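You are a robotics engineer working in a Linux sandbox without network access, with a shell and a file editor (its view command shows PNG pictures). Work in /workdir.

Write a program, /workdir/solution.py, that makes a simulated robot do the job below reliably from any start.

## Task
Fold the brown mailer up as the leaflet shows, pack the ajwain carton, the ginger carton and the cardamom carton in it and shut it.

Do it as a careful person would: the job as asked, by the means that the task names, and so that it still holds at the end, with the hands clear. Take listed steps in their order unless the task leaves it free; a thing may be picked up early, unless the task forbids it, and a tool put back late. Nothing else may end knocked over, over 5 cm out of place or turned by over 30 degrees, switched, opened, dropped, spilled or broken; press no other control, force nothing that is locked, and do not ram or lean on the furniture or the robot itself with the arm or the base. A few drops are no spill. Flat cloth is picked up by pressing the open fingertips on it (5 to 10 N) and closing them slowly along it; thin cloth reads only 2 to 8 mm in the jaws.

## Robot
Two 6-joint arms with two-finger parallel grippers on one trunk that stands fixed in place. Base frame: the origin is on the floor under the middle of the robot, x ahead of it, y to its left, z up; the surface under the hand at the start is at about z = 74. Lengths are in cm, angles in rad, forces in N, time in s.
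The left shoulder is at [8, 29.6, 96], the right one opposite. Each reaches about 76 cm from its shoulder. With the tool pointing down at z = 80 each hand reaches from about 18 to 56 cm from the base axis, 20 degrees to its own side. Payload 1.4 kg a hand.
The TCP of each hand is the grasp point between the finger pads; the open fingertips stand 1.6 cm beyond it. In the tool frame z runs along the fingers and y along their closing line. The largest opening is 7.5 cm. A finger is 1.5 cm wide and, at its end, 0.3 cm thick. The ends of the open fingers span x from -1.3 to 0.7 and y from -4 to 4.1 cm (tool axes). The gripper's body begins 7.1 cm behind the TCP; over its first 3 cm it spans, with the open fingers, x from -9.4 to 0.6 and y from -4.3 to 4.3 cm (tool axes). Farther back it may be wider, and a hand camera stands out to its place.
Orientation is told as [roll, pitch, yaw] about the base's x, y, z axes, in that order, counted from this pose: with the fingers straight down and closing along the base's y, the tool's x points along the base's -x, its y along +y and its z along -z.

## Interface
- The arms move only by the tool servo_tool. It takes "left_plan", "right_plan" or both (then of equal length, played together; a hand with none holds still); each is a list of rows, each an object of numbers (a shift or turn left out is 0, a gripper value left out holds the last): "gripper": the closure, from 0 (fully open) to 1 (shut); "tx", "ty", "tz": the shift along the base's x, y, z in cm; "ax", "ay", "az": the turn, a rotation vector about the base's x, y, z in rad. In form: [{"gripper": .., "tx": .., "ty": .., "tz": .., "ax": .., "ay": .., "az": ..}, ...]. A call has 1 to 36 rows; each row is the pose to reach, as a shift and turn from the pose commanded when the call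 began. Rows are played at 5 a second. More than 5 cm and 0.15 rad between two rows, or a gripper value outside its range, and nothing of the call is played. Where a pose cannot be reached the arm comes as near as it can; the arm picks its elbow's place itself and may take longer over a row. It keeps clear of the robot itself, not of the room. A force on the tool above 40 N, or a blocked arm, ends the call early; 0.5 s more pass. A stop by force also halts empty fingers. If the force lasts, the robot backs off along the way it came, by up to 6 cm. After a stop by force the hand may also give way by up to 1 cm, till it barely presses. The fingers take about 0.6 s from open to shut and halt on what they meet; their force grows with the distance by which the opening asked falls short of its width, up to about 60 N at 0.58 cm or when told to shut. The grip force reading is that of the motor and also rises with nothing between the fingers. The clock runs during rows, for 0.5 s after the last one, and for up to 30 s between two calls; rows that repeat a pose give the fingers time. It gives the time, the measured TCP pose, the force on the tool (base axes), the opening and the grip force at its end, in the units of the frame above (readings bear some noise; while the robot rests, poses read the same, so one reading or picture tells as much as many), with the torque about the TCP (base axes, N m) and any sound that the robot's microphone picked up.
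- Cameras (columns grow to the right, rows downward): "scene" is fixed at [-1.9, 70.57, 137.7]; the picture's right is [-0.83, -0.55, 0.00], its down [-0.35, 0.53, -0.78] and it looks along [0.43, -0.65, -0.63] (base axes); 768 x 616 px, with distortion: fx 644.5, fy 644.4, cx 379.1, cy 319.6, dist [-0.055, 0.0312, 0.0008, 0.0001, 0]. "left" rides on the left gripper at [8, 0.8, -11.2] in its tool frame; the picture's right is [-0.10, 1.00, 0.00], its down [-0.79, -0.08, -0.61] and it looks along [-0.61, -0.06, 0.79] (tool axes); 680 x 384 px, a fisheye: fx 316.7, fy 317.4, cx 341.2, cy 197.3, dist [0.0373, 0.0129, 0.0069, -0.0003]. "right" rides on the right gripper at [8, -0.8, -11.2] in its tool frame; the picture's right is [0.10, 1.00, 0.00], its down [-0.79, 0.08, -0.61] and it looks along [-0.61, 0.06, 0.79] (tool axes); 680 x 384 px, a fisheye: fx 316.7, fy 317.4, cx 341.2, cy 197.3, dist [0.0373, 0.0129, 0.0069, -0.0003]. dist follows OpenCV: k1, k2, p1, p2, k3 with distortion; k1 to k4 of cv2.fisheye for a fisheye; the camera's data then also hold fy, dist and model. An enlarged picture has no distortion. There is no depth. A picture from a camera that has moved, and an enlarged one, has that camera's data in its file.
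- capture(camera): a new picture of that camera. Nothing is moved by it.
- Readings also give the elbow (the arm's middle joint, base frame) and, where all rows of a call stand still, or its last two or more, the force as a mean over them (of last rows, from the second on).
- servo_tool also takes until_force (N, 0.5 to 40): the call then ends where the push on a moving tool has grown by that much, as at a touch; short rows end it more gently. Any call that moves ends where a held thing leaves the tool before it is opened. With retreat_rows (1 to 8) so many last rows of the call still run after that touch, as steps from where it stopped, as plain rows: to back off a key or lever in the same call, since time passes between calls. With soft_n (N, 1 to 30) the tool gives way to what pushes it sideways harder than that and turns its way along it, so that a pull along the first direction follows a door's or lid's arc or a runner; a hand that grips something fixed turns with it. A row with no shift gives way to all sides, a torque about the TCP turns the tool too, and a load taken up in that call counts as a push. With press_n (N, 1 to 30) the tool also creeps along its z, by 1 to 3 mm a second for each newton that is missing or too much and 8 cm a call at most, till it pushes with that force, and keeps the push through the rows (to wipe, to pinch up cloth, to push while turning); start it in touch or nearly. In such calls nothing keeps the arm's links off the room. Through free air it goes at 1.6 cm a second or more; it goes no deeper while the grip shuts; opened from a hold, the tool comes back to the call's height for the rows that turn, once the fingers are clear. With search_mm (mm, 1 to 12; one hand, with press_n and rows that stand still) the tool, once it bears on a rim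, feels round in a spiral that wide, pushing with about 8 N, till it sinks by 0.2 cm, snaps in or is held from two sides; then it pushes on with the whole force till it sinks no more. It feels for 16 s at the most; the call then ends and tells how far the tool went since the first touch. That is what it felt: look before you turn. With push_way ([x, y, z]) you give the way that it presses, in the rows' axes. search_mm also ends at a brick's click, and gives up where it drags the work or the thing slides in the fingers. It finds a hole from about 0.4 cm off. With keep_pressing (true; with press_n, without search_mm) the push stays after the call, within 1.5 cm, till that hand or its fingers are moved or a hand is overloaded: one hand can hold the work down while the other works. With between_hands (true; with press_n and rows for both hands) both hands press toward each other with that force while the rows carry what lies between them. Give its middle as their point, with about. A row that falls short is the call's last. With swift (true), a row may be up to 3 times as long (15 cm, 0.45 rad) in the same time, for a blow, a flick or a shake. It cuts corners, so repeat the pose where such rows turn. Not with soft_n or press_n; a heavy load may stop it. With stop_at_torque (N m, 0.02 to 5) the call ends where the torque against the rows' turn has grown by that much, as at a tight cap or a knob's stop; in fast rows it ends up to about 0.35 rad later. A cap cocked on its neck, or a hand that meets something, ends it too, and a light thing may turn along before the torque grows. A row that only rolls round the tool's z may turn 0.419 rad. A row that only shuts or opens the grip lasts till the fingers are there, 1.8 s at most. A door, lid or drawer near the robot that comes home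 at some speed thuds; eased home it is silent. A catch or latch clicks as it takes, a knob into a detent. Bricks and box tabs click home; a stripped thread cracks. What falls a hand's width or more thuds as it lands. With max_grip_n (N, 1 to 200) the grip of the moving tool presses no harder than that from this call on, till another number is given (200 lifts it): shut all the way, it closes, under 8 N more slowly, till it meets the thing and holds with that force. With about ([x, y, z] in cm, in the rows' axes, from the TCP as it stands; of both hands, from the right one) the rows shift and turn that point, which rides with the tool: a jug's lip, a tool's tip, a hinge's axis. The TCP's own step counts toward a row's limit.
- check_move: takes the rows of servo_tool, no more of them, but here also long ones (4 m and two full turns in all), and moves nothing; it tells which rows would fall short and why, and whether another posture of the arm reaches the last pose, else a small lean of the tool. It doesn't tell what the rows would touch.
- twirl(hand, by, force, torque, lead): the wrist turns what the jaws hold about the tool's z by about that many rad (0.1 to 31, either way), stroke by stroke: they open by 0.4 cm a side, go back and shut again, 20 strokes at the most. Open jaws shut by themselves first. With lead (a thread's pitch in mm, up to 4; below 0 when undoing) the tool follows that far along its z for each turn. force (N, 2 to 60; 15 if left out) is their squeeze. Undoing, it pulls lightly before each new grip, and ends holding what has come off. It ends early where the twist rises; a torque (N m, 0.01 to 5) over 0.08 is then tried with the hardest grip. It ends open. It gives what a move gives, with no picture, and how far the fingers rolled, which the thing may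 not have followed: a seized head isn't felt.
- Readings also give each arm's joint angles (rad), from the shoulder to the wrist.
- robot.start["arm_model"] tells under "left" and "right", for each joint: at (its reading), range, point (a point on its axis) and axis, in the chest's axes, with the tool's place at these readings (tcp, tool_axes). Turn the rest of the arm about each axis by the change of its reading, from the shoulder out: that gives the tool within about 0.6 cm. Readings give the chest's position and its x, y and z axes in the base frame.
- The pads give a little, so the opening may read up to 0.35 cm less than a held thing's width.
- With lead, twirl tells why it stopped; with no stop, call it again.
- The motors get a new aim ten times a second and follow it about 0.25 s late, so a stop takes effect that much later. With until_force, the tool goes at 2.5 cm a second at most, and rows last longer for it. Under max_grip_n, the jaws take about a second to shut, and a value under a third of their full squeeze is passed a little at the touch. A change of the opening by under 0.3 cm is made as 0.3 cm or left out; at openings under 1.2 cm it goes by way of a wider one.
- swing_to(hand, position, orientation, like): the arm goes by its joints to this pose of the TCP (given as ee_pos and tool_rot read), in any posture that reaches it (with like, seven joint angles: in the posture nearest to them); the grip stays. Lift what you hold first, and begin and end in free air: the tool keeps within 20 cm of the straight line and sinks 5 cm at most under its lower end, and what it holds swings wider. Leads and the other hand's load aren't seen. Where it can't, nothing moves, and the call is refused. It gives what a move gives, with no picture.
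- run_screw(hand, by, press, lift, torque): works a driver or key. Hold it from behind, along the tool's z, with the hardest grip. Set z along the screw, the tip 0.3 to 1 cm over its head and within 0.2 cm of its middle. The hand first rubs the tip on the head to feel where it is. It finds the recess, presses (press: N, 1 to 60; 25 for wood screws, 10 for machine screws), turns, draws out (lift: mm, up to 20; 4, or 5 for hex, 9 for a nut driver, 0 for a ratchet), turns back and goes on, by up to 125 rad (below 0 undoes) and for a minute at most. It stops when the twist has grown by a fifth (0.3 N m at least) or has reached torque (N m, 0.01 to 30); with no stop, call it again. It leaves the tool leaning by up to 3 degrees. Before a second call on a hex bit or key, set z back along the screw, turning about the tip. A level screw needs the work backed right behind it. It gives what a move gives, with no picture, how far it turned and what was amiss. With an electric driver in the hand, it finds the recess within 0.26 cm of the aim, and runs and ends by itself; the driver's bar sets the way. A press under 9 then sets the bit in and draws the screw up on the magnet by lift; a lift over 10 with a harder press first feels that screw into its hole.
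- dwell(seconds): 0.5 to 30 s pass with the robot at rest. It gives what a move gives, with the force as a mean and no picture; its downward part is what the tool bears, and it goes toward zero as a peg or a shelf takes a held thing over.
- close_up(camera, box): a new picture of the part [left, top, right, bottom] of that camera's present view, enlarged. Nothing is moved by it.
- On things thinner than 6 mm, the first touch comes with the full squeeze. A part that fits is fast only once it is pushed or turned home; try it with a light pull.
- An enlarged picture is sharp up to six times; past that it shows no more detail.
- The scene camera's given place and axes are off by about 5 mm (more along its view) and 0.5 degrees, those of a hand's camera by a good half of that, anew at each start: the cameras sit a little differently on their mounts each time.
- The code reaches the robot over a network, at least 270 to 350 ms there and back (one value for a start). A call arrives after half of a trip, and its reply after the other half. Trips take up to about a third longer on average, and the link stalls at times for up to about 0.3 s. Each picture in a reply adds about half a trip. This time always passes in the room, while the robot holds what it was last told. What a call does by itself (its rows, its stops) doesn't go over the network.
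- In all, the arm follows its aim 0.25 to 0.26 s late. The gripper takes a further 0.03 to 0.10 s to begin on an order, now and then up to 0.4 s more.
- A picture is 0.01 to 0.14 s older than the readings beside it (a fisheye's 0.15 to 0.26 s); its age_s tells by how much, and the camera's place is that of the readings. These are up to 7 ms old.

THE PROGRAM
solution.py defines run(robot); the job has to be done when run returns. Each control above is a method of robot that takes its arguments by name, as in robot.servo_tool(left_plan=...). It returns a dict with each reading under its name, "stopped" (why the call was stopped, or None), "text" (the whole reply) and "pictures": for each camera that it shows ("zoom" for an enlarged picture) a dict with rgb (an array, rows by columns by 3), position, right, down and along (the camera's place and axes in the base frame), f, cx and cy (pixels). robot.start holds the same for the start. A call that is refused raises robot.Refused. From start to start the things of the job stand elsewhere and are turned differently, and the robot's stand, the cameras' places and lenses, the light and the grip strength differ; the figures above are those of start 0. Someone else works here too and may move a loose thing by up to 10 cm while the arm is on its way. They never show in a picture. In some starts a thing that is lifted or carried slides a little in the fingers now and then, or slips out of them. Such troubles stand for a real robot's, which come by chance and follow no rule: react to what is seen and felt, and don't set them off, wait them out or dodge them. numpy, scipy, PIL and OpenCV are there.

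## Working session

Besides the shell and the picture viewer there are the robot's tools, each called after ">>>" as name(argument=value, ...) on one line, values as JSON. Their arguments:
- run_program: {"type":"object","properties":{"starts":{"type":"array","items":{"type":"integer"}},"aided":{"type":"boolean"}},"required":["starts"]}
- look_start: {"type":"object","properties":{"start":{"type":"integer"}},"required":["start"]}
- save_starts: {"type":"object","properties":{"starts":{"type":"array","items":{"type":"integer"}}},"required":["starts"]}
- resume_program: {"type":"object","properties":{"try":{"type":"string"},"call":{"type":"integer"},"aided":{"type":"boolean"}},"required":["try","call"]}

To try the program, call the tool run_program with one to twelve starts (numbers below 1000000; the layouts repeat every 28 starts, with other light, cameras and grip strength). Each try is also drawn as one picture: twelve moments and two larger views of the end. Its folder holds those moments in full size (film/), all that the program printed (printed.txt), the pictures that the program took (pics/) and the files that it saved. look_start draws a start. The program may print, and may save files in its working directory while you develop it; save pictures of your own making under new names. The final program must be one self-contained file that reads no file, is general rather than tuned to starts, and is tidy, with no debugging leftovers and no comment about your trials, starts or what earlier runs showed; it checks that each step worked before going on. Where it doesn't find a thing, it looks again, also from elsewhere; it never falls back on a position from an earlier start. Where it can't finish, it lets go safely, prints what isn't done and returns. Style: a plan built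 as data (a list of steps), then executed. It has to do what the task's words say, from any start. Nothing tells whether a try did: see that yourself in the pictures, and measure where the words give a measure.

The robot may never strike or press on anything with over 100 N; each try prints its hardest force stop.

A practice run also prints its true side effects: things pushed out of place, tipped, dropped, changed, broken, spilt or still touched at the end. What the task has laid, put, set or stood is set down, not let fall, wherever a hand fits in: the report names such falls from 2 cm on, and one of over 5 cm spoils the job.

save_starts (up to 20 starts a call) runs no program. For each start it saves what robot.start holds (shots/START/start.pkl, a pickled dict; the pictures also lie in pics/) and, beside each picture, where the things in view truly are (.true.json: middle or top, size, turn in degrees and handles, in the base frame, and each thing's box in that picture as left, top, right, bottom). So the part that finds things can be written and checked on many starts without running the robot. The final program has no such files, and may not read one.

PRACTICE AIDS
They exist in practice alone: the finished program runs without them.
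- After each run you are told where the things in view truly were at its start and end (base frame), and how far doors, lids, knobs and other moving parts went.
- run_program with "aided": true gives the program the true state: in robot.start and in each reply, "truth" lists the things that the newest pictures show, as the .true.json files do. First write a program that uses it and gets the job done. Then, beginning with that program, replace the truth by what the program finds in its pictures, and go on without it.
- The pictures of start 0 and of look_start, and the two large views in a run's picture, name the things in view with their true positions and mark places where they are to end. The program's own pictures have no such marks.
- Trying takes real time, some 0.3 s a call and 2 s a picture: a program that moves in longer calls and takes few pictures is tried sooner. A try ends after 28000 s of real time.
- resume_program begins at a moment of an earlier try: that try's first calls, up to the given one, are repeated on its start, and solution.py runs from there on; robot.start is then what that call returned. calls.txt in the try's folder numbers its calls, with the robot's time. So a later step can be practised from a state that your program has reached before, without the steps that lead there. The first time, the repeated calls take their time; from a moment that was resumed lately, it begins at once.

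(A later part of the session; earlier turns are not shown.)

```bash
cd /workdir && wc -l src/*.py && cat src/base.py
```

```text
  249 src/base.py
  113 src/dev.py
    1 src/exp.py
  781 src/job.py
   99 src/model.py
   47 src/plan.py
  238 src/vision.py
 1528 total
import copy
import re

import cv2
import numpy as np
from scipy.optimize import least_squares
from scipy.spatial.transform import Rotation as Rot

# ---- Small geometry (cm, N; angles in degrees where a name ends in d or the plan gives them) ----
HANDS = ('left', 'right')
SIDE = {'left': 1, 'right': -1}
OTHER = {'left': 'right', 'right': 'left'}
UP = np.array([0, 0, 1.0])
DOWN = np.diag([-1.0, 1.0, -1.0])
norm = np.linalg.norm


class Trouble(Exception):
    """A step did not work."""


def vec(*a): return np.array(a, float)
def unit(v): return np.asarray(v, float) / norm(v)
def turn(v): return cv2.Rodrigues(np.asarray(v, float).reshape(3, 1))[0]
def spin(deg): return turn(UP * np.radians(deg))
def rotvec(R): return Rot.from_matrix(R).as_rotvec()
def sind(a): return np.sin(np.radians(a))
def cosd(a): return np.cos(np.radians(a))
def tand(a): return np.tan(np.radians(a))
def atand(y, x): return np.degrees(np.arctan2(y, x))
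def wrap(a, period=360): return (a + period / 2) % period - period / 2


def tool(z, x):
    """The tool's axes: fingers along z, camera side toward x."""
    z = unit(z)
    x = unit(np.asarray(x, float) - z * (z @ x))
    return np.column_stack([x, np.cross(z, x), z])


# ---- The arms ----
JOINTS = [0, 1, 3, 4, 5, 6]
STIFF = vec(80, 80, 80, 12, 11, 11) * 100        # N cm / rad
RUB = vec(3, 9, 7, 5, 5, 4) / 1000               # lag of each joint from friction, rad
SAG = vec(0, 3, -3, 0, 0, 0) / 1000
FLEX = 0.08                                      # give of the links, as a share of the motors' give
TIP = vec(-0.2, 0, 1.6)                          # end of the shut fingers in the tool frame
GAPE = 7.5
# The gripper's outermost points in the tool frame (camera, plate, open fingers, wrist), and the space that the robot's stand takes.
HULL = np.array([(x, s * y, z) for s in (1, -1) for x, y, z in (
    (10.3, 2, -11), (10.3, 2, -14.5), (-9.4, 4.3, -7.1), (-7, 6.6, -5.9), (1, 6.6, -5.9), (5, 5, -20), (-5, 5, -20))])
STAND = vec(19.8, 45.5, 87.8)


class Chain:
    def __init__(self, model, chest):
        self.zero = np.array(model['at'])[JOINTS]
        self.limits = np.array(model['range'])[JOINTS]
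        self.points = np.array(model['point'])[JOINTS] + chest
        self.axes = np.array([unit(model['axis'][j]) for j in JOINTS])
        self.tcp = np.array(model['tcp']) + chest
        self.R = Rot.from_matrix(np.array(model['tool_axes']).T).as_matrix()

    def adjusted(self, x):
        """This arm with joint offsets x[:6], and its foot shifted by x[6:9] and turned by x[9:12]."""
        c, B, foot = copy.copy(self), turn(x[9:12]), self.points[0]
        c.zero, c.axes, c.R = self.zero - x[:6], self.axes @ B.T, B @ self.R
        c.points, c.tcp = ((p - foot) @ B.T + foot + x[6:9] for p in (self.points, self.tcp))
        return c

    def links(self, q):
        R, t, points, axes = np.eye(3), np.zeros(3), [], []
        for p, a, d in zip(self.points, self.axes, q - self.zero):
            points.append(R @ p + t)
            axes.append(R @ a)
            Q = turn(a * d)
            R, t = R @ Q, t + R @ (p - Q @ p)
        return R @ self.tcp + t, R @ self.R, np.array(points), np.array(axes)

    def fk(self, q): return self.links(q)[:2]

    def jac(self, q, off=np.zeros(3)):
        p, R, points, axes = self.links(q)
        return p, R, np.vstack([np.cross(axes, p + R @ off - points).T, axes.T])

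    def ik(self, p, R, q, rounds=40):
        weight = vec(1, 1, 1, 20, 20, 20)
        for _ in range(rounds):
            a, B, J = self.jac(q)
            e, J = np.r_[p - a, rotvec(R @ B.T)] * weight, J * weight[:, None]
            if e @ e < 1e-4: break
            dq = np.linalg.solve(J.T @ J + np.eye(6), J.T @ e)
            q = np.clip(q + dq * min(1, 0.4 / (np.abs(dq).max() + 1e-9)), *self.limits.T)
        return q, norm(e)


class Way:
    """A waypoint: the tool's point `off` is at p and bears on the work with f; the jaws are `gap` apart."""
    def __init__(self, p, R, gap=None, f=(0, 0, 0), off=TIP):
        self.p, self.R, self.gap, self.f, self.off = vec(*p), R, gap, vec(*f), vec(*off)

    @property
    def tcp(self): return self.p - self.R @ self.off

    def but(self, shift=(0, 0, 0), **changes):
        w = copy.copy(self)
        w.__dict__.update(changes)
        w.p, w.f = w.p + shift, vec(*w.f)
        return w

    def angle(self, o): return norm(rotvec(o.R @ self.R.T))

    def toward(self, o, t):
        p = self.tcp + self.R @ o.off
        return Way(p + (o.p - p) * t, turn(rotvec(o.R @ self.R.T) * t) @ self.R,
                   self.gap + (o.gap - self.gap) * t, self.f + (o.f - self.f) * t, o.off)


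class Arm:
    """One arm: `told` is the kinematics that the robot reads and takes, `true` the calibrated one."""
    def __init__(self, name, start):
        self.name, self.side = name, SIDE[name]
        self.told = self.true = Chain(start['arm_model'][name], vec(*start['chest position']))
        self.mount = np.zeros(6)
        self.read(start)
        self.rebase(self.width)

    def read(self, reply):
        get = lambda key: reply[f'{self.name}_{key}']
        self.reading = vec(*get('ee_pos')), Rot.from_euler('xyz', get('tool_rot')).as_matrix() @ DOWN
        self.q = self.told.ik(*self.reading, np.array(get('joint angles'))[JOINTS])[0]
        self.width, self.felt = get('width'), norm(get('contact_force'))

    def rebase(self, gap):
        """Takes the measured pose as the commanded one."""
        self.sent, self.goal, self.loaded, self.lag = self.reading, self.q, self.q, np.zeros(6)
        p, R = self.true.fk(self.q)
        self.aim = Way(p + R @ TIP, R, gap)

    def pose(self): return self.true.fk(self.q - FLEX * (self.loaded - self.q))

    def tip(self):
        p, R = self.pose()
        return p + R @ self.aim.off

    def push(self):
        """The force of the tool on the work, from the give of the joints."""
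        J, w = self.true.jac(self.q, self.aim.off)[2][:3], 1 / (STIFF * RUB)
        return np.linalg.lstsq(J.T * w[:, None], STIFF * (self.loaded - self.q) * w, rcond=None)[0]

    def solve(self, w):
        seed = vec(np.arctan2(w.p[1] - 30 * self.side, w.p[0] - 6), 0.5, 1.4, 1.0, self.told.limits[4].mean(), 0)
        return self.true.ik(w.tcp, w.R, np.clip(seed, *self.true.limits.T), 60)

    def halfway(self, a, b):
        """The waypoint between two others, turned the way round that the wrist can go."""
        return a.toward(b, 0.5).but(R=self.true.fk((self.solve(a)[0] + self.solve(b)[0]) / 2)[1])

    def reaches(self, w, margin=0.05):
        q, miss = self.solve(w)
        return miss < 0.05 and np.abs(q - self.true.limits.T).min() > margin and not (np.abs(HULL @ w.R.T + w.tcp) < STAND).all(1).any()

    def rows(self, ways):
        """For each waypoint the joints' aim: led by their give under the load, and by their friction."""
        goal, before, lag, out = self.goal, self.q, self.lag, []
        for w in ways:
            goal, miss = self.true.ik(w.tcp, w.R, goal)
            if miss > 1.0: raise Trouble(f'the {self.name} hand cannot reach {np.round(w.p)}')
            give = self.true.jac(goal, w.off)[2][:3].T @ w.f / STIFF
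            lag = np.clip(lag + 2 * (goal + FLEX * give - before), -RUB, RUB)
            before, loaded = goal + FLEX * give, goal + (1 + FLEX) * give
            out.append((self.told.fk(np.clip(loaded + lag + SAG, *self.told.limits.T)), w, goal, loaded, lag))
        return out


class Bot:
    def __init__(self, robot):
        self.robot, self.reply, self.clicks = robot, robot.start, 0
        self.arm = {h: Arm(h, robot.start) for h in HANDS}

    def rows(self, paths, step):
        """Cuts waypoints, {hand: [Way, ...]}, into rows that keep both hands in step with each other."""
        now, ways = {h: self.arm[h].aim for h in paths}, {h: [] for h in paths}
        for i in range(max(map(len, paths.values()))):
            nxt = {h: p[min(i, len(p) - 1)] for h, p in paths.items()}
            nxt = {h: w.but(gap=now[h].gap) if w.gap is None else w for h, w in nxt.items()}
            wide = any(now[h].angle(w) > 2.0 for h, w in nxt.items())
            for stage in [{h: self.arm[h].halfway(now[h], w) for h, w in nxt.items()}, nxt] if wide else [nxt]:
                n = max(max(norm(w.tcp - now[h].tcp) / step + norm(w.f - now[h].f) / 4, now[h].angle(w) / 0.12, 1) for h, w in stage.items())
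                n = int(np.ceil(n - 1e-6))
                for h in paths: ways[h] += [now[h].toward(stage[h], (j + 1) / n) for j in range(n)]
                now = stage
        return {h: self.arm[h].rows(w) for h, w in ways.items()}

    def plans(self, rows):
        plans = {}
        for h, part in rows.items():
            p0, R0 = self.arm[h].sent
            plans[h + '_plan'] = [
                dict(zip(('tx', 'ty', 'tz', 'ax', 'ay', 'az', 'gripper'),
                         map(float, (*(p - p0), *rotvec(R @ R0.T), np.clip(1 - w.gap / GAPE, 0, 1)))))
                for (p, R), w, *_ in part]
        return plans

    def allows(self, hand, *ways):
        """Whether the robot would take the hand through these waypoints, clear of its own body."""
        try:
            rows = self.rows({hand: ways}, 4.0)[hand]
            return 'fall short' not in self.robot.check_move(**self.plans({hand: rows[::-1 - len(rows) // 36][::-1]}))['text']
        except (Trouble, self.robot.Refused):
            return False

    def move(self, paths, step=4.0, hold=0, carrying=False, **options):
        rows = {h: r + r[-1:] * hold for h, r in self.rows(paths, step).items()}
        done, total = 0, max(map(len, rows.values()))
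        while done < total:
            stop = self.play({h: r[done:done + 36] for h, r in rows.items()}, options)
            if not stop:
                done += 36
                continue
            log('STOP', stop[:150])
            pressing = {h: [a.aim] for h, a in self.arm.items() if h not in paths and a.aim.f.any()}
            for arm in self.arm.values(): arm.rebase(arm.aim.gap)
            if pressing: self.move(pressing)
            if carrying or 'left the tool' not in stop: raise Trouble(f'a move ended early: {stop}')
            done = min(done + int(re.search(r'row (\d+)', stop)[1]), total - 1)
            return self.move({h: [row[1] for row in r[done:]] for h, r in rows.items()}, step, **options)

    def play(self, rows, options):
        """One call of the servo; returns why it ended early, if it did."""
        try:
            self.reply = self.robot.servo_tool(**self.plans(rows), **options)
        except self.robot.Refused as why:
            raise Trouble(f'a move was refused: {why}')
        self.clicks += self.reply['text'].count('click')
        for arm in self.arm.values(): arm.read(self.reply)
        for h, part in rows.items():
            arm = self.arm[h]
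            arm.sent, arm.aim, arm.goal, arm.loaded, arm.lag = part[-1]
        if not self.reply['stopped']:
            short = [f'{k}: {v}' for k, v in self.reply.items() if 'out of reach' in k]
            if short:
                for h in rows: self.arm[h].rebase(self.arm[h].aim.gap)
                raise Trouble(f'a move fell short: {short}')
        return self.reply['stopped']

    def photo(self, camera):
        picture = self.robot.capture(camera=camera)['pictures'][camera]
        return View(picture, self.arm.get(camera))
```

```bash
cd /workdir && cat src/plan.py src/dev.py mk.py && cat src/exp.py | head -60
```

```text
# ---- The plan: what is to be done, the move with its arguments, and the creases after it as (expected, least, most) ----
def ears(wall): return {f'{hand} {wall} ear': (-25, -80, 30) for hand in HANDS}


UPRIGHT = 88, 68, 108
PLAN = [
    ('find the blank', Folder.survey, (), None),
    *[(f'set the {name} carton aside', Folder.set_aside, (name,), None) for name in CARTONS],
    ('lay the blank across the table', Folder.lay_across, (), None),
    ('lift the edge of the front wall', Folder.start_front, (), {'front': (13, 6, 40)}),
    ('lift the edge of the tuck flap', Folder.start_tuck, (), {'tuck': (13, 6, 40)}),
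    ('raise the back wall', Folder.raise_back, (), {'back': UPRIGHT, **ears('back')}),
    ('raise the front wall', Folder.raise_front, (), {'front': UPRIGHT, **ears('front')}),
    ('turn the box to face the robot', Folder.turn_to_face, (), {}),
    *[(f'fold in the {hand} {wall} ear', Folder.fold_ear, (hand, wall), {f'{hand} {wall} ear': (88, 62, 125)})
      for hand in HANDS for wall in ('front', 'back')],
    *[(f'lift the edge of the {hand} side', Folder.start_side, (hand,), {f'{hand} outer': (16, 8, 70)}) for hand in HANDS],
    *[(f'roll and lock the {hand} side', Folder.fold_side, (hand,), {f'{hand} outer': (90, 80, 100)}) for hand in HANDS],
    ('pack the ajwain carton', Folder.pack, ('ajwain', 2.0, 6.7), {}),
    ('pack the ginger carton', Folder.pack, ('ginger', -2.3), {}),
    ('make room for the third carton', Folder.make_room, (), {}),
    ('pack the cardamom carton', Folder.pack, ('cardamom', 0), {}),
    *[(f'draw the {hand} carton off its wall', Folder.snug, (hand,), {}) for hand in HANDS],
    *[(f'fold the {hand} lid wing', Folder.fold_wing, (hand,), {f'{hand} wing': (93, 72, 125)}) for hand in HANDS],
    ('fold the tuck flap', Folder.fold_tuck, ('right',), {'lid': (-14, -45, 20), 'tuck': (53, 35, 125)}),
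    ('shut the lid', Folder.close_lid, ('right',), {'lid': (90, 83, 100), 'tuck': (90, 70, 125)}),
]


def carry_out(job, move, arguments, creases, tries=3):
    """Does a step and looks at what came of it; tries again if it did not work."""
    for left in reversed(range(tries)):
        try:
            move(job, *arguments)
            if creases is None: return
            job.look({name: limits[0] for name, limits in creases.items()})
            off = [name for name, (_, least, most) in creases.items() if not least < job.box[name] < most]
            if not off: return
            raise Trouble(f'the {off[0]} stands at {job.box[off[0]]:.0f} degrees')
        except Trouble as why:
            log('TROUBLE', why)
            fail(job)
            job.withdraw()
            if not left: raise
            if creases is not None: job.look({name: job.box[name] for name in creases})


import builtins, pickle, base64, zlib, traceback, time
np.set_printoptions(precision=1, suppress=True, linewidth=200)
SHORT={'front wall':('F','front'),'back wall':('B','back'),'lid':('Lid','lid'),'tuck flap':('Tk','tuck')}
for _s in HANDS:
    for _n,_k,_m in (('front ear','fe','front ear'),('back ear','be','back ear'),('outer wall','o','outer'),('wall top','t','top'),('inner wall','i','inner'),('lid wing','w','wing')): SHORT[f'{_s} {_n}']=(_s[0]+_k,f'{_s} {_m}')
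def log(*a):
    with open('log.txt', 'a') as f: builtins.print(*a, file=f)
class Proxy:
    def __init__(s, r, st): s.r, s.st, s.start, s.Refused = r, st, r.start, r.Refused; s.see(r.start)
    def see(s, rep):
        for t in rep.get('truth', []): s.st['T'][t['name']] = t
        if 'time' in rep: s.st['t'] = rep['time']
        for line in rep.get('text', '').split('\n'):
            if line.strip() and not re.match(r'(time|left|right|chest|stopped|truth|picture|camera|taken|stops so far|[0-9.]+ times)', line): log('   TEXT', line[:150])
    def __getattr__(s, n):
        def call(**k):
            s.st['n'] += 1; rep = getattr(s.r, n)(**k); s.see(rep); return rep
        return call
ST = dict(n=0, T={}, ang={}, fix=None, t=0, pos=None, looks=0, car={})
def to_mine(job, p, yaw):
    m = ST['T']['brown mailer']
    if ST['fix'] is None: ST['fix'] = (vec(*m['centre'][:2], TABLE), job.box.origin, wrap(job.box['yaw'] - m['yaw']))
    o0, o1, dy = ST['fix']; return o1 + spin(dy) @ (vec(*p) - o0), yaw + dy
def true_box(job):
    T = ST['T']; m = T.get('brown mailer')
    if not m or job.arm['left'].true is job.arm['left'].told: return None
    p, yaw = to_mine(job, m['centre'], m['yaw']); b = Box(*p[:2], yaw)
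    for n, (_, k) in SHORT.items(): b[k] = T.get('brown mailer ' + n, {}).get('now', 0)
    return b
def ang(job, hand):
    T=ST['T']; return ' '.join(f'{k}{T.get(f"brown mailer {n}", {}).get("now")}' for k,n in (('o',hand+' outer wall'),('t',hand+' wall top'),('i',hand+' inner wall'),('F','front wall'),('B','back wall')))
def peek(job, *cams):
    for c in cams: job.bot.robot.capture(camera=c)
fmt = lambda a, n=1: ','.join(f'{x:.{n}f}' for x in a).replace('-0.0', '0')
def keep(job, views, expected):
    ST['looks'] += 1; b = true_box(job)
    pickle.dump(dict(views=[dict(at=v.at, axes=v.axes, lens=v.lens, png=cv2.imencode('.png', v.rgb)[1]) for v in views], expected=expected, box=dict(job.box), true=b and dict(b)), open(f'look{ST["looks"]:02d}.pkl', 'wb'))
def report(job, card, table):
    b, e = true_box(job), job.box; o = f"  look{ST['looks']} {e['x']:.1f},{e['y']:.1f},{e['yaw']:.0f} leak{100 * table / max(card, 1):.1f}"
    if b:
        o += f" err {fmt((e.origin - b.origin)[:2])},{wrap(e['yaw'] - b['yaw']):.1f}" + ''.join(f' {s}:{e[k]:.0f}/{b[k]:.0f}' for s, k in SHORT.values() if abs(e[k] - b[k]) > 3.5)
    log(o)
def report_carton(job, name, found):
    t = ST['T'].get(name + ' carton'); o = f'  saw {name} {found}'
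    if t and found is not None and true_box(job): p, yaw = to_mine(job, t['centre'], t['yaw']); o += f" err {fmt(found[:2] - p[:2])},{wrap(found[2] - yaw, 180):.0f}"
    log(o)
def trace(job, tag=''):
    o = f'  {tag}'; f = fmt
    b = true_box(job) if job.box else None
    if b:
        R = spin(job.box['yaw']); d = (b.origin - job.box.origin) @ R; dy = wrap(b['yaw'] - job.box['yaw']); m = ST['T']['brown mailer']
        pos = f" M{f(d[:2])} y{dy:.0f}" + (f" tilt{m['tilt']}" if m['tilt'] else '')
        if pos != ST['pos']: o += pos; ST['pos'] = pos
        for s, k in SHORT.values():
            if abs(b[k] - ST['ang'].get(s, 0)) > .9: o += f' {s}={b[k]:.0f}'; ST['ang'][s] = b[k]
        for n in CARTONS:
            t = ST['T'].get(n + ' carton')
            if not t: continue
            p = (vec(*t['centre']) - (*m['centre'][:2], TABLE)) @ spin(m['yaw'])
            if np.abs(p[:2]).max() < 11:
                s = f" {n[:3]}({f(p)},{wrap(t['yaw'] - m['yaw'] - 90, 180):.0f}" + (f" tilt{t['tilt']})" if t['tilt'] else ')')
                if s != ST['car'].get(n): o += s; ST['car'][n] = s
    if job.box and tag != 'end':
        R = spin(job.box['yaw'])
        for h, a in job.arm.items():
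            key = tuple(np.round(a.tip() * 2))
            if key == ST.get(h) or a.tip()[2] > TABLE + 17 and abs(a.tip()[1]) > 20: continue
            ST[h] = key; o += f" |{h[0]} {f((a.tip()-job.box.origin)@R)} e{f((a.tip()-a.aim.p)@R)} P{f(a.push()@R,0)}"
    log(re.sub(r' e[-0-9.,]+ P', lambda m: ' P' if max(map(abs, eval(m[0][2:-2]))) < 0.35 else m[0], o))
def snap(job, P=None, rad=22):
    v = View(ST['scene']); P = job.box.origin + UP * 7 if P is None else P; u = v.pixel(P); s = rad * v.lens['f'] / norm(P - v.at)
    job.bot.robot.close_up(camera='scene', box=[int(x) for x in (max(0, u[0] - s), max(0, u[1] - s * .8), min(768, u[0] + s), min(616, u[1] + s * .8))])
class Halt(Exception): pass
def fail(job):
    trace(job, 'fail'); ST['fails'] = ST.get('fails', 0) + 1
    if job.box: snap(job)
    if ST['fails'] > FAILS: raise Halt
def run(robot):
    first = 0
    if STATE:
        job, st, first = pickle.loads(zlib.decompress(base64.b64decode(STATE[min(STATE, key=lambda t: abs(t - robot.start['time']))])))
        ST.update(st, fails=0); j = Folder.__new__(Folder); j.__dict__ = job['job']; job_bot = Bot.__new__(Bot); job_bot.reply = job['reply']; job_bot.clicks = 0
        job_bot.arm = j.arm = {h: revive(a) for h, a in job['arm'].items()}; job_bot.robot = Proxy(robot, ST); j.bot = job_bot
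        j.__dict__.update({k: revive(v) for k, v in j.__dict__.items() if k not in ('bot', 'arm')}); job = j
    else:
        ST['scene'] = dict(robot.start['pictures']['scene'], rgb=np.zeros((2, 2, 3), 'u1')); job = Folder(Proxy(robot, ST))
    for i, (words, move, args, creases) in enumerate(PLAN + [('', 0, 0, 0)]):
        if i < first: continue
        state = dict(job={k: freeze(v) for k, v in job.__dict__.items() if k not in ('bot', 'arm', 'views')}, reply={k: v for k, v in job.bot.reply.items() if k != 'pictures'}, arm={h: freeze(a) for h, a in job.arm.items()})
        pickle.dump((state, ST, i), open(f'ck{i}.pkl', 'wb'))
        if i >= STOP or not words: break
        log(f"[{i}] {words} call {ST['n']} t={ST['t']:.0f}")
        try: carry_out(job, move, args, creases)
        except Halt: return
        except Exception as e:
            log('FAIL', repr(e) if isinstance(e, Trouble) else traceback.format_exc()[-900:]); trace(job, 'fail'); snap(job); return
        trace(job, 'end')
    if not words: job.park(); log('DONE')
    snap(job)
def freeze(o):
    if type(o).__name__ == 'Box': return ('@', 'Box', dict(o))
    if type(o).__name__ in ('Arm', 'Chain', 'Way', 'Frame'): return ('@', type(o).__name__, {k: freeze(v) for k, v in o.__dict__.items()})
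    if type(o) is dict: return {k: freeze(v) for k, v in o.items()}
    return o
def revive(o):
    if type(o) is tuple and len(o) == 3 and type(o[0]) is str and o[0] == '@':
        c = globals()[o[1]]
        if c is Box: b = Box(); b.update(o[2]); return b
        x = c.__new__(c); x.__dict__ = {k: revive(v) for k, v in o[2].items()}; return x
    if type(o) is dict: return {k: revive(v) for k, v in o.items()}
    return o
#!/usr/bin/env python3
"""mk.py [stop] | mk.py run[:step],run[:step].. step [stop] : builds the development solution.py"""
import sys,glob,base64,zlib,pickle,py_compile,os
os.chdir('/workdir'); a=sys.argv[1:]; state={}; stop=999
if len(a)>=2:
    for r in a[0].split(','):
        r,step=(r.split(':')+[a[1]])[:2]
        d=sorted(glob.glob('runs/*'))[-1] if r=='-' else glob.glob(f'runs/*{r}*')[-1] if '_' in r else glob.glob(f'runs/{int(r):03d}_*')[0]
        raw=open(f'{d}/ck{step}.pkl','rb').read(); st=pickle.loads(raw)[1]; state[st['t']]=base64.b64encode(zlib.compress(raw)).decode()
        print('resume',os.path.basename(d),'call',st['n'])
    a=a[2:]
if a: stop=int(a[0])
src=''.join(open(f'src/{f}.py').read() for f in('base','model','vision','job','plan','exp','dev'))
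open('solution.py','w').write(src+f'STATE={state!r}\nSTOP={stop}\nFAILS={os.environ.get("FAILS",2)}\n'); py_compile.compile('solution.py',doraise=True)
```

```bash
cd /workdir && sed -n 1,400p src/job.py
```

```text
# ---- The job ----
class Frame:
    """Axes to work in; they may be a mirror image, so that one motion serves both sides."""
    def __init__(self, origin, *axes):
        self.origin, self.A = origin, np.column_stack(axes)

    def p(self, *a): return self.origin + self.A @ vec(*a)
    def d(self, *a): return self.A @ vec(*a)
    def of(self, p): return (p - self.origin) @ self.A
    def tool(self, z, x): return tool(self.d(*z), self.d(*x))

    def way(self, p, R, gap=None, f=(0, 0, 0), off=TIP): return Way(self.p(*p), R, gap, self.d(*f), off)


def crease(box, name, toward=(-1, 0, 0)):
    """The frame of a crease: out along the unfolded panel, along the crease, and the way the panel folds."""
    parent, at, way, _ = PANELS[name]
    R = box.panels()[0][NAMES.index(parent)]
    out = R @ vec(*way, 0)
    along = np.cross(R[:, 2], out)
    return Frame(box.point(parent, *at), out, along * np.sign(along @ toward), R[:, 2])


def stance(hand, inward=0, forward=0, yaw=0):
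    """Fingers down, then pointing inward and forward by these angles; yaw swings the camera to the hand's own side."""
    s = SIDE[hand]
    return tool((tand(forward), -s * tand(inward), -1), (-cosd(yaw), s * sind(yaw), 0))


def pad(R, side, gap, x=0.0):
    """The end of the pad that lies toward side, in the tool frame."""
    return TIP + (x, np.sign(R[:, 1] @ side) * gap / 2, 0)


# Tool poses for the survey: ahead of and beside the blank, height, and the stance.
SURVEY = [(-4, 24, 22, 0, 0, 0), (-4, 14, 20, 10, 0, 70), (4, 20, 13, 0, -10, 100), (0, 0, 12, 25, -8, 85),
          (6, 16, 10, 35, 0, 25), (-7, 14, 9, 50, 20, 10), (-6, 3, 14, 0, 15, 0), (-2, 8, 16, 15, 20, -30)]
# Tool places and stances from which the hands search the table.
SWEEP = [(41, 24, 4, 0, 85), (31, 33, 0, 0, 0), (36, 30, 0, 0, -55), (28, 32, 0, -20, 20), (40, 36, 0, 10, 40)]
HOME = 40, 0, -90            # where the box is folded, its front toward the robot
LEAN = 17                    # the tool's lean toward the robot that fits it between the box's walls
SHORT_OF = 1.0               # how far short of its middle a carton is taken, so that the gripper clears the lid


class Hands:
    """Moves that serve all parts of the job."""
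    def __init__(self, robot):
        self.bot = Bot(robot)
        self.arm = self.bot.arm
        self.box, self.cartons = None, {}

    def go(self, hand, *ways, **options): self.bot.move({hand: list(ways)}, **options)

    def wait(self, seconds): self.bot.robot.dwell(seconds=seconds)

    def post(self, hand):
        """Where a hand waits, and looks at the mailer."""
        return Way((41, 24 * SIDE[hand], TABLE + 19), stance(hand, 4, 0, 85), GAPE)

    def perch(self, hand):
        """From where a hand sees the raised lid."""
        return Way((39, 19 * SIDE[hand], TABLE + 31), stance(hand, 14, 10, 85), GAPE)

    def park(self, hands=HANDS): self.bot.move({h: [Way((34, 36 * SIDE[h], TABLE + 22), stance(h, yaw=30), GAPE)] for h in hands})

    def eased(self, hand, way):
        """The waypoint, with the tool leaning away from the shoulder as far as the arm needs to reach it."""
        axis = unit(np.cross(way.p - (6, 30 * SIDE[hand], 0), UP))
        for lean in range(0, 50, 4):
            leaning = way.but(R=turn(axis * np.radians(lean)) @ way.R)
            if self.arm[hand].reaches(leaning): return leaning
        return way

    def settle(self, hand, way, within=0.15, rounds=3):
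        """Brings the tool to the waypoint, making up for what the readings say it falls short."""
        arm, extra = self.arm[hand], np.zeros(3)
        for _ in range(rounds):
            miss = way.p - arm.tip()
            if norm(miss) < within: break
            extra += 0.8 * miss
            self.go(hand, way.but(extra), hold=1)

    def squeeze(self, hand, way, force, width):
        """Shuts the jaws with this force; says whether they came to about this width."""
        for _ in range(4):
            self.go(hand, way, hold=4, max_grip_n=force)
            if self.arm[hand].width < width + 0.15: break
        trace(self, f'squeezed {self.arm[hand].width}')
        return abs(self.arm[hand].width - width) < 0.5

    def withdraw(self):
        """Each hand lets go, backs out along its fingers, and goes aside on the robot's side of the work."""
        for hand, arm in self.arm.items():
            try:
                p, R = arm.pose()
                free = Way(p + R @ TIP, R, min(arm.width + 1, GAPE))
                self.go(hand, free, hold=2, max_grip_n=200)
                if SIDE[hand] * p[1] > 20 and p[2] > TABLE + 15: continue
                back = free.but(UP * 2 - R[:, 2] * 7)
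                high = Way((31, back.p[1], max(back.p[2], TABLE + 18)), stance(hand, 10, 0, 20))
                self.go(hand, *[w for w in (back, high) if arm.reaches(w)], high.but(p=vec(32, 28 * SIDE[hand], TABLE + 20)))
            except Trouble as why:
                print(f'The {hand} hand did not get clear: {why}')


class Eyes(Hands):
    """Finds the mailer and the cartons, and each arm's true kinematics."""
    def survey(self):
        start = self.bot.robot.start['pictures']
        self.park()
        before = self.bot.photo('scene')
        first = [self.bot.photo(h) for h in HANDS]
        box, score = spot_blank([before] + first + [View(start['scene'])] * (self.box is None))
        if score < 0.5: raise Trouble('the blank is not in view')
        self.box = box = fit([before], box, dict(x=3, y=3, yaw=6), reaches=(24, 12, 6, 3))[0]
        middle, views = box.point('base', 0, 4), []
        for hand in HANDS:
            s, arm = SIDE[hand], self.arm[hand]
            for ahead, beside, height, *angles in SURVEY:
                p = np.clip(middle[0] + ahead, 32, 48), s * np.clip(s * middle[1] + beside, -2, 32), TABLE + height
                way = Way(p, stance(hand, *angles), GAPE)
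                if arm.reaches(way):
                    self.go(hand, way, hold=1)
                    views.append(self.bot.photo(hand))
            self.park()
        after = self.bot.photo('scene')
        gain, loss = likeness([after], box) - likeness([before], box)
        log('  survey', gain, loss, likeness([before], box))
        if loss - gain > 0.04 * likeness([before], box)[0]: raise Trouble('the blank was moved during the survey')
        self.box = self.calibrate(views, box)
        for name in CARTONS:
            found = find_carton(after, name)
            if found is not None: self.cartons[name] = found

    def calibrate(self, views, box):
        seen = []
        for v in views:
            _, (shift,), (edges,), solution = fit([v], box, {}, play=(2.0, 0.08), reaches=(40, 30, 20, 12, 8, 4, 3))
            scale = np.repeat((2.0, 0.08), 3)
            spread = np.linalg.inv(solution.jac.T @ solution.jac) * np.outer(scale, scale) + np.diag(np.repeat((0.08, 0.003), 3) ** 2)
            if edges.found.sum() > 60: seen.append((v, v.moved(shift), np.linalg.cholesky(np.linalg.inv(spread)).T))
        prior = np.r_[.02, .02, .02, .06, .03, .04, 1.2, .5, .3, .006, .015, .005, .3, .3, .3, .005, .005, .005]
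        scale = np.r_[1.0, 1.0, 0.8, prior, prior]

        def misses(y):
            x = y * scale
            Q, out = spin(x[2]), []
            part = dict(zip(HANDS, x[3:].reshape(2, -1)))
            chain = {h: self.arm[h].told.adjusted(part[h]) for h in HANDS}
            for v, fitted, weight in seen:
                at, axes = v.placed(chain[v.hand].fk(v.q), part[v.hand][12:])
                at = Q.T @ (at - box.origin - (*x[:2], 0)) + box.origin
                m = weight @ np.r_[at - fitted.at, rotvec((axes @ Q).T @ fitted.axes)]
                out.append(m / (1 + (m @ m) / 30) ** 0.25)
            return np.r_[np.concatenate(out), y]
        solution = least_squares(misses, np.zeros(len(scale)), max_nfev=30)
        x = solution.x * scale
        log('  calib', np.round(norm(solution.fun[:-len(scale)].reshape(-1, 6), axis=1)).astype(int))
        for h, part in zip(HANDS, x[3:].reshape(2, -1)):
            arm = self.arm[h]
            arm.true, arm.mount = arm.told.adjusted(part), part[12:]
            p, R = arm.true.fk(arm.goal)
            arm.aim = Way(p + R @ TIP, R, arm.aim.gap)
        return box.changed(dict(x=x[0], y=x[1], yaw=x[2]))

    def look(self, expected=()):
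        """Both hands look at the mailer, for its pose and its creases; some should now stand as expected."""
        views, expected = [], dict(expected)
        for post in [self.perch] * ('lid' in expected) + [self.post]:
            self.bot.move({h: [post(h)] for h in HANDS}, hold=1)
            views += [self.bot.photo(h) for h in HANDS]
        keep(self, views, expected)
        self.box = assess(views, self.box.but(expected), list(expected))
        card, table = likeness(views, self.box)
        report(self, card, table)
        if card < 4000 or table > 0.1 * card: raise Trouble('the mailer does not look as it should')

    def spot(self, name):
        """Where a carton lies, roughly: from the scene camera, or else as the hands sweep the table."""
        def views():
            yield self.bot.photo('scene')
            for x, y, *angles in SWEEP:
                self.bot.move({h: [Way((x, y * SIDE[h], TABLE + 21), stance(h, *angles), GAPE)] for h in HANDS}, hold=1)
                yield from map(self.bot.photo, HANDS)
        for view in views():
            found = find_carton(view, name)
            if found is not None: return found
        raise Trouble(f'the {name} carton is not in view')


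class Packer(Eyes):
    """Handles the cartons."""
    @staticmethod
    def hand_for(pose): return 'left' if pose[1] > 0 else 'right'

    @staticmethod
    def lying(way): return vec(*way.p[:2], atand(way.R[1, 0], way.R[0, 0]))

    def grips(self, hand, pose, leans=(LEAN, 8, 0, -8, -16, 26, 35)):
        """The ways in which the open jaws can stand round a carton that lies on the table."""
        along = spin(pose[2])[:, 0]
        along *= np.sign(along[:2] @ (pose[:2] - (6, 30 * SIDE[hand])))
        for lean in leans:
            for d in (along, -along):
                way = Way(vec(*pose[:2], TABLE + 0.25 + abs(lean) / 80) - SHORT_OF * d, tool(tand(lean) * d - UP, -d), GAPE)
                if all(self.arm[hand].reaches(way.but(UP * z), 0.1) for z in (0, 7)): yield way

    def astride(self, hand, name, *leans):
        """The first of these that the robot can get to, with a little room to spare; or None."""
        for way in self.grips(hand, self.cartons[name], *leans):
            if self.bot.allows(hand, way.but(UP * 3.5), way.but((-0.7, 0, -0.3)), way.but((-0.7, 0, 3.5))): return way

    def seek(self, name):
        """Finds a carton from close by, from several sides if need be; returns the hand that saw it."""
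        for again in (False, True):
            if again or name not in self.cartons: self.cartons[name] = self.spot(name)
            pose = self.cartons[name]
            hand = self.hand_for(pose)
            turns = [grip.R for grip in self.grips(hand, pose, [LEAN])][:1] + [stance(hand, yaw=yaw) for yaw in (70, 0, 110, -60)]
            for R in turns:
                ways = (Way(vec(*pose[:2], TABLE + z) + unit(R[:, 0] * (1, 1, 0)) * back, R, GAPE) for back, z in ((7, 7), (2, 9), (15, 10), (24, 12)))
                paths = ((self.eased(hand, way.but(UP * 4)), way) for way in ways if self.arm[hand].reaches(way))
                path = next((path for path in paths if self.bot.allows(hand, *path, path[1].but((-1, 0, 0)))), None)
                if not path: continue
                self.go(hand, *path, hold=1)
                found = find_carton(self.bot.photo(hand), name)
                report_carton(self, name, found)
                if found is not None:
                    self.cartons[name] = found
                    return hand if norm(found[:2] - pose[:2]) < 4 else self.seek(name)
        raise Trouble(f'the {name} carton is not to be made out')

    def draw_in(self, hand, name):
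        """A fingertip on top of a carton that the jaws cannot get at draws it to where they can."""
        pose, arm = self.cartons[name], self.arm[hand]
        top = vec(*pose[:2], TABLE + CARTONS[name][2] + 0.2)
        pull = unit(vec(42, np.clip(abs(pose[1]), 30, 44) * SIDE[hand], top[2]) - top)
        above = (self.eased(hand, Way(top + UP * 6, stance(hand, 0, *angles), 0)) for angles in ((0, 0), (-10, 85), (-25, 85), (-25, -70)))
        way = next((w.but(p=top) for w in above if self.bot.allows(hand, w, w.but(p=top - (0.5, 0, 1.5)), w.but(p=top + 7 * pull))), None)
        if not way: raise Trouble(f'the {name} carton is out of reach')
        self.go(hand, way.but(UP * 6), way.but(UP * 1.5))
        self.go(hand, way, way.but(f=-6 * UP), way.but(f=2.5 * pull - 6 * UP), way.but(7 * pull, f=2.5 * pull - 6 * UP), step=1.2, hold=1)
        self.go(hand, way.but(7 * pull), way.but(7 * pull + 6 * UP))
        pose[:2] += 7 * pull[:2]

    def in_jaws(self, hand, name, bottom):
        """Where the held carton is, from the fingertips; None if the camera cannot make it out."""
        if abs(self.arm[hand].width - CARTONS[name][1]) > 0.5: raise Trouble(f'the {name} carton is not in the jaws')
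        tip = self.arm[hand].tip()
        found = find_carton(self.bot.photo(hand), name, tip[2] - bottom)
        log('  in jaws', None if found is None else np.r_[found[:2] - tip[:2], found[2]], self.arm[hand].width)
        return None if found is None else vec(*found[:2] - tip[:2], 0) @ self.arm[hand].pose()[1]

    def pick(self, hand, name, way):
        """Takes a carton gently and lifts it a little; returns the fingertips' height over its bottom, and its place in the jaws."""
        self.go(hand, way.but(UP * 3.5))
        self.settle(hand, way.but(UP * 3.5), rounds=1)
        self.go(hand, way, step=1.5, hold=1)
        self.settle(hand, way, 0.25, 1)
        held = self.squeeze(hand, self.arm[hand].aim.but(gap=0), 8, CARTONS[name][1] - 0.05)
        bottom = self.arm[hand].tip()[2] - TABLE
        if not held or bottom > 1.2: raise Trouble(f'the jaws missed the {name} carton')
        self.go(hand, way.but(UP * 2, gap=0), step=1.5, hold=1, carrying=True)
        return bottom, self.in_jaws(hand, name, bottom)

    def put(self, hand, name, way, room):
        """Sets the held carton down at the waypoint, opens the jaws by so much, and rises."""
        self.go(hand, way.but(UP * 2.5, gap=0), step=2, hold=1, carrying=True)
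        self.settle(hand, way.but(UP * 2.5, gap=0), rounds=2)
        way = self.arm[hand].aim.but(UP * -2.5)
        self.go(hand, way.but(f=-1.0 * UP), step=0.8, hold=2)
        trace(self, 'put')
        self.go(hand, way.but(gap=CARTONS[name][1] + room), hold=3, max_grip_n=200)
        self.go(hand, way.but(UP * 3, gap=CARTONS[name][1] + room), step=1.5)

    def free_spots(self, hand, name):
        """Places at this hand's side, best first: on bare table, clear of the folding and of the other cartons."""
        self.go(hand, Way((33, 42 * SIDE[hand], TABLE + 20), stance(hand, 0, -8, 0), GAPE), hold=1)
        views = [self.bot.photo(camera) for camera in (hand, 'scene')]
        patch = np.stack(np.meshgrid(np.arange(-5.5, 6), np.arange(-4, 5), [TABLE]), -1).reshape(-1, 3)
        others = [pose for other, pose in self.cartons.items() if other != name]

        def cost(spot):
            bare = np.any([is_table(v.colour(v.pixel(patch + (*spot, 0)))) for v in views], 0).mean()
            crowd = sum(max(0, 12 - norm(pose[:2] - spot)) for pose in others)
            return 30 * (1 - bare) + 4 * crowd + abs(abs(spot[1]) - 46) + abs(spot[0] - 38) / 4
        return sorted(((x, y * SIDE[hand]) for x in range(36, 56, 2) for y in (43, 46, 49)), key=cost)

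    def clear(self, name):
        """Sets a carton aside, unless it lies clear of the folding and ready to be taken; returns the hand and the grip for it."""
        for _ in range(6):
            hand = self.seek(name)
            pose = self.cartons[name]
            way = (abs(pose[1]) > 41.5 or norm(pose[:2] - HOME[:2]) > 42) and self.astride(hand, name, [LEAN])
            if way: return hand, way
            if not self.astride(hand, name):
                self.draw_in(hand, name)
                continue
            spots = self.free_spots(hand, name)
            way = self.seek(name) == hand and self.astride(hand, name)
            if not way: continue
            up = way.but(UP * 3.5, gap=0)
            out = self.eased(hand, up.but((np.clip(33 - up.p[0], 0, 12), 0, 0)))
            ends = (Way((*spot, TABLE + 4), spin(a - self.lying(way)[2]) @ way.R, 0) for spot in spots for a in (180, 135, 225, 90, 270, 45, -45, 0))
            there = next((w for w in ends if self.arm[hand].reaches(w, 0.1) and any(self.grips(hand, self.lying(w), [LEAN]))
                          and self.bot.allows(hand, up, out, w, w.but(UP * -4))), None)
            if not there: break
            bottom, _ = self.pick(hand, name, way)
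            self.go(hand, up, out, there, step=2.5, carrying=True)
            self.put(hand, name, there.but(UP * (bottom - 4)), 2)
            self.cartons[name] = self.lying(there)
        raise Trouble(f'the {name} carton does not get to a free place')

    def set_aside(self, name):
        for other in set(CARTONS) - set(self.cartons): self.cartons[other] = self.spot(other)
        self.clear(name)
        self.bot.move({h: [self.post(h)] for h in HANDS})

    def within(self, u, z, gap):
        """The tool in the box, its jaws closing along it."""
        F = Frame(self.box.origin, *spin(self.box['yaw']).T)
        return F.way((u, 0.4 - SHORT_OF, z), F.tool((0, tand(LEAN), -1), (0, -1, 0)), gap)

    def doorway(self, hand, gap):
        """The way in, from this hand's side and over the front corner."""
        return [self.within(-u * SIDE[hand], z, gap).but(spin(self.box['yaw']) @ (0, -4, 0)) for u, z in ((22, 11), (8, 11.5))]

    def shove(self, hand, start, end, gap=0):
        """Shut fingers go down beside a carton in the box, and push it along as they move and open."""
        self.go(hand, self.within(start, 3.5, 0), hold=1)
        self.settle(hand, self.within(start, 3.5, 0), rounds=1)
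        self.go(hand, self.within(start, 0.9, 0), step=1.5)
        self.go(hand, self.within(end, 0.9, 0), step=0.7, hold=1)
        self.settle(hand, self.within(end, 0.9, 0), 0.3, 2)
        if gap: self.go(hand, *[self.arm[hand].aim.but(gap=g) for g in np.linspace(1.5, gap, 10)], hold=4)
        trace(self, 'shoved')
        self.go(hand, self.within(0.7 * end, 1.2, 0), self.within(0.7 * end, 4, 0), step=1.5, hold=2)

    def leave_box(self, hand):
        u = (self.arm[hand].aim.p - self.box.origin) @ spin(self.box['yaw'])[:, 0]
        self.go(hand, self.within(u, 9, None).but(spin(self.box['yaw']) @ (0, -1.5, 0)), *self.doorway(hand, None)[::-1])

    def make_room(self):
        """The jaws part the two cartons in the box, for the third."""
        hand = self.hand_for(self.cartons['cardamom'])
        self.go(hand, *self.doorway(hand, 0), self.within(1.4, 10, 0))
        self.shove(hand, 1.4, 0, 6.8)
        self.leave_box(hand)

    def pack(self, name, u, pushed_to=None):
        """Sets a carton down in the box, so far along it."""
        for last in (False, False, True):
            hand, way = self.clear(name)
            bottom, seat = self.pick(hand, name, way)
            door = self.doorway(hand, 0)
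            self.go(hand, way.but(UP * 3.5, gap=0), door[0].but(UP * -7), door[0], step=2.5, hold=1, carrying=True)
            now = self.in_jaws(hand, name, bottom)
            if last or now is None or (abs(now[0] + SHORT_OF) < 0.9 and (seat is None or norm(now - seat) < 0.6)): break
            self.go(hand, door[0].but(UP * -7), way.but(UP * 3.5, gap=0), step=2.5, carrying=True)
            self.put(hand, name, way, 2)
        there = self.within(u, CARD + bottom, 0)
        self.go(hand, door[1], there.but(UP * 9.5), step=2.5, carrying=True)
        self.put(hand, name, there, 0.5)
        if pushed_to: self.shove(hand, u - 4, pushed_to - CARTONS[name][1] / 2 - 0.5)
        self.leave_box(hand)


class Folder(Packer):
    """Folds the mailer."""
    def drag(self, goal, spots, posture):
        """Two fingertips press on the card at their spots, and take the box to the goal."""
        by = {k: goal[k] - self.box[k] for k in ('x', 'y', 'yaw')}
        stages = [self.box.changed({k: d * t for k, d in by.items()}) for t in np.linspace(0, 1, 9)]
        paths = {}
        for h, spot in spots.items():
            P = np.array([b.point('base', *spot, CARD + 0.1) for b in stages])
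            heading = np.gradient(P, axis=0)
            pull = 5.5 * heading / (norm(heading, axis=1)[:, None] + 0.02) - 10 * UP
            paths[h] = [Way(p, posture(h, p, b), 0, f) for p, b, f in zip(P, stages, pull)]
        self.bot.move({h: [p[0].but(UP * z, f=(0, 0, 0)) for z in (10, 2)] for h, p in paths.items()})
        self.bot.move({h: [p[0].but(f=(0, 0, 0)), p[0].but(f=-10 * UP)] + p for h, p in paths.items()}, step=1.5, hold=2)
        self.bot.move({h: [p[-1].but(UP * z, f=(0, 0, -f), p=self.arm[h].tip()) for z, f in ((0, 6), (0.5, 0), (10, 0))]
                       for h, p in paths.items()})
        self.box = goal

    def place(self, x, y, yaw):
        """Slides the flat blank to this pose, with a hand on either side of its middle."""
        for _ in range(6):
            self.look()
            by = np.clip(1.1 * wrap(yaw - self.box['yaw']), -68, 68)
            if norm(self.box.origin[:2] - (x, y)) < 1.5 and abs(by) < 6: return
            goal = self.box.changed(dict(yaw=by))
            goal = goal.changed(dict(zip('xy', vec(x, y, 0) + spin(yaw) @ vec(0, 3, 0) - goal.point('base', 0, 3))))
            spots = {h: (0, 3) + (spin(-self.box['yaw'] - by / 2) @ vec(0, 12 * SIDE[h], 0))[:2] for h in HANDS}
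            self.drag(goal, spots, lambda h, p, b: stance(h, 12, np.interp(p[0], (22, 30, 44, 60), (-14, 0, 0, 26)), 55))
        raise Trouble('the blank does not slide to its place')

    def lay_across(self):
```

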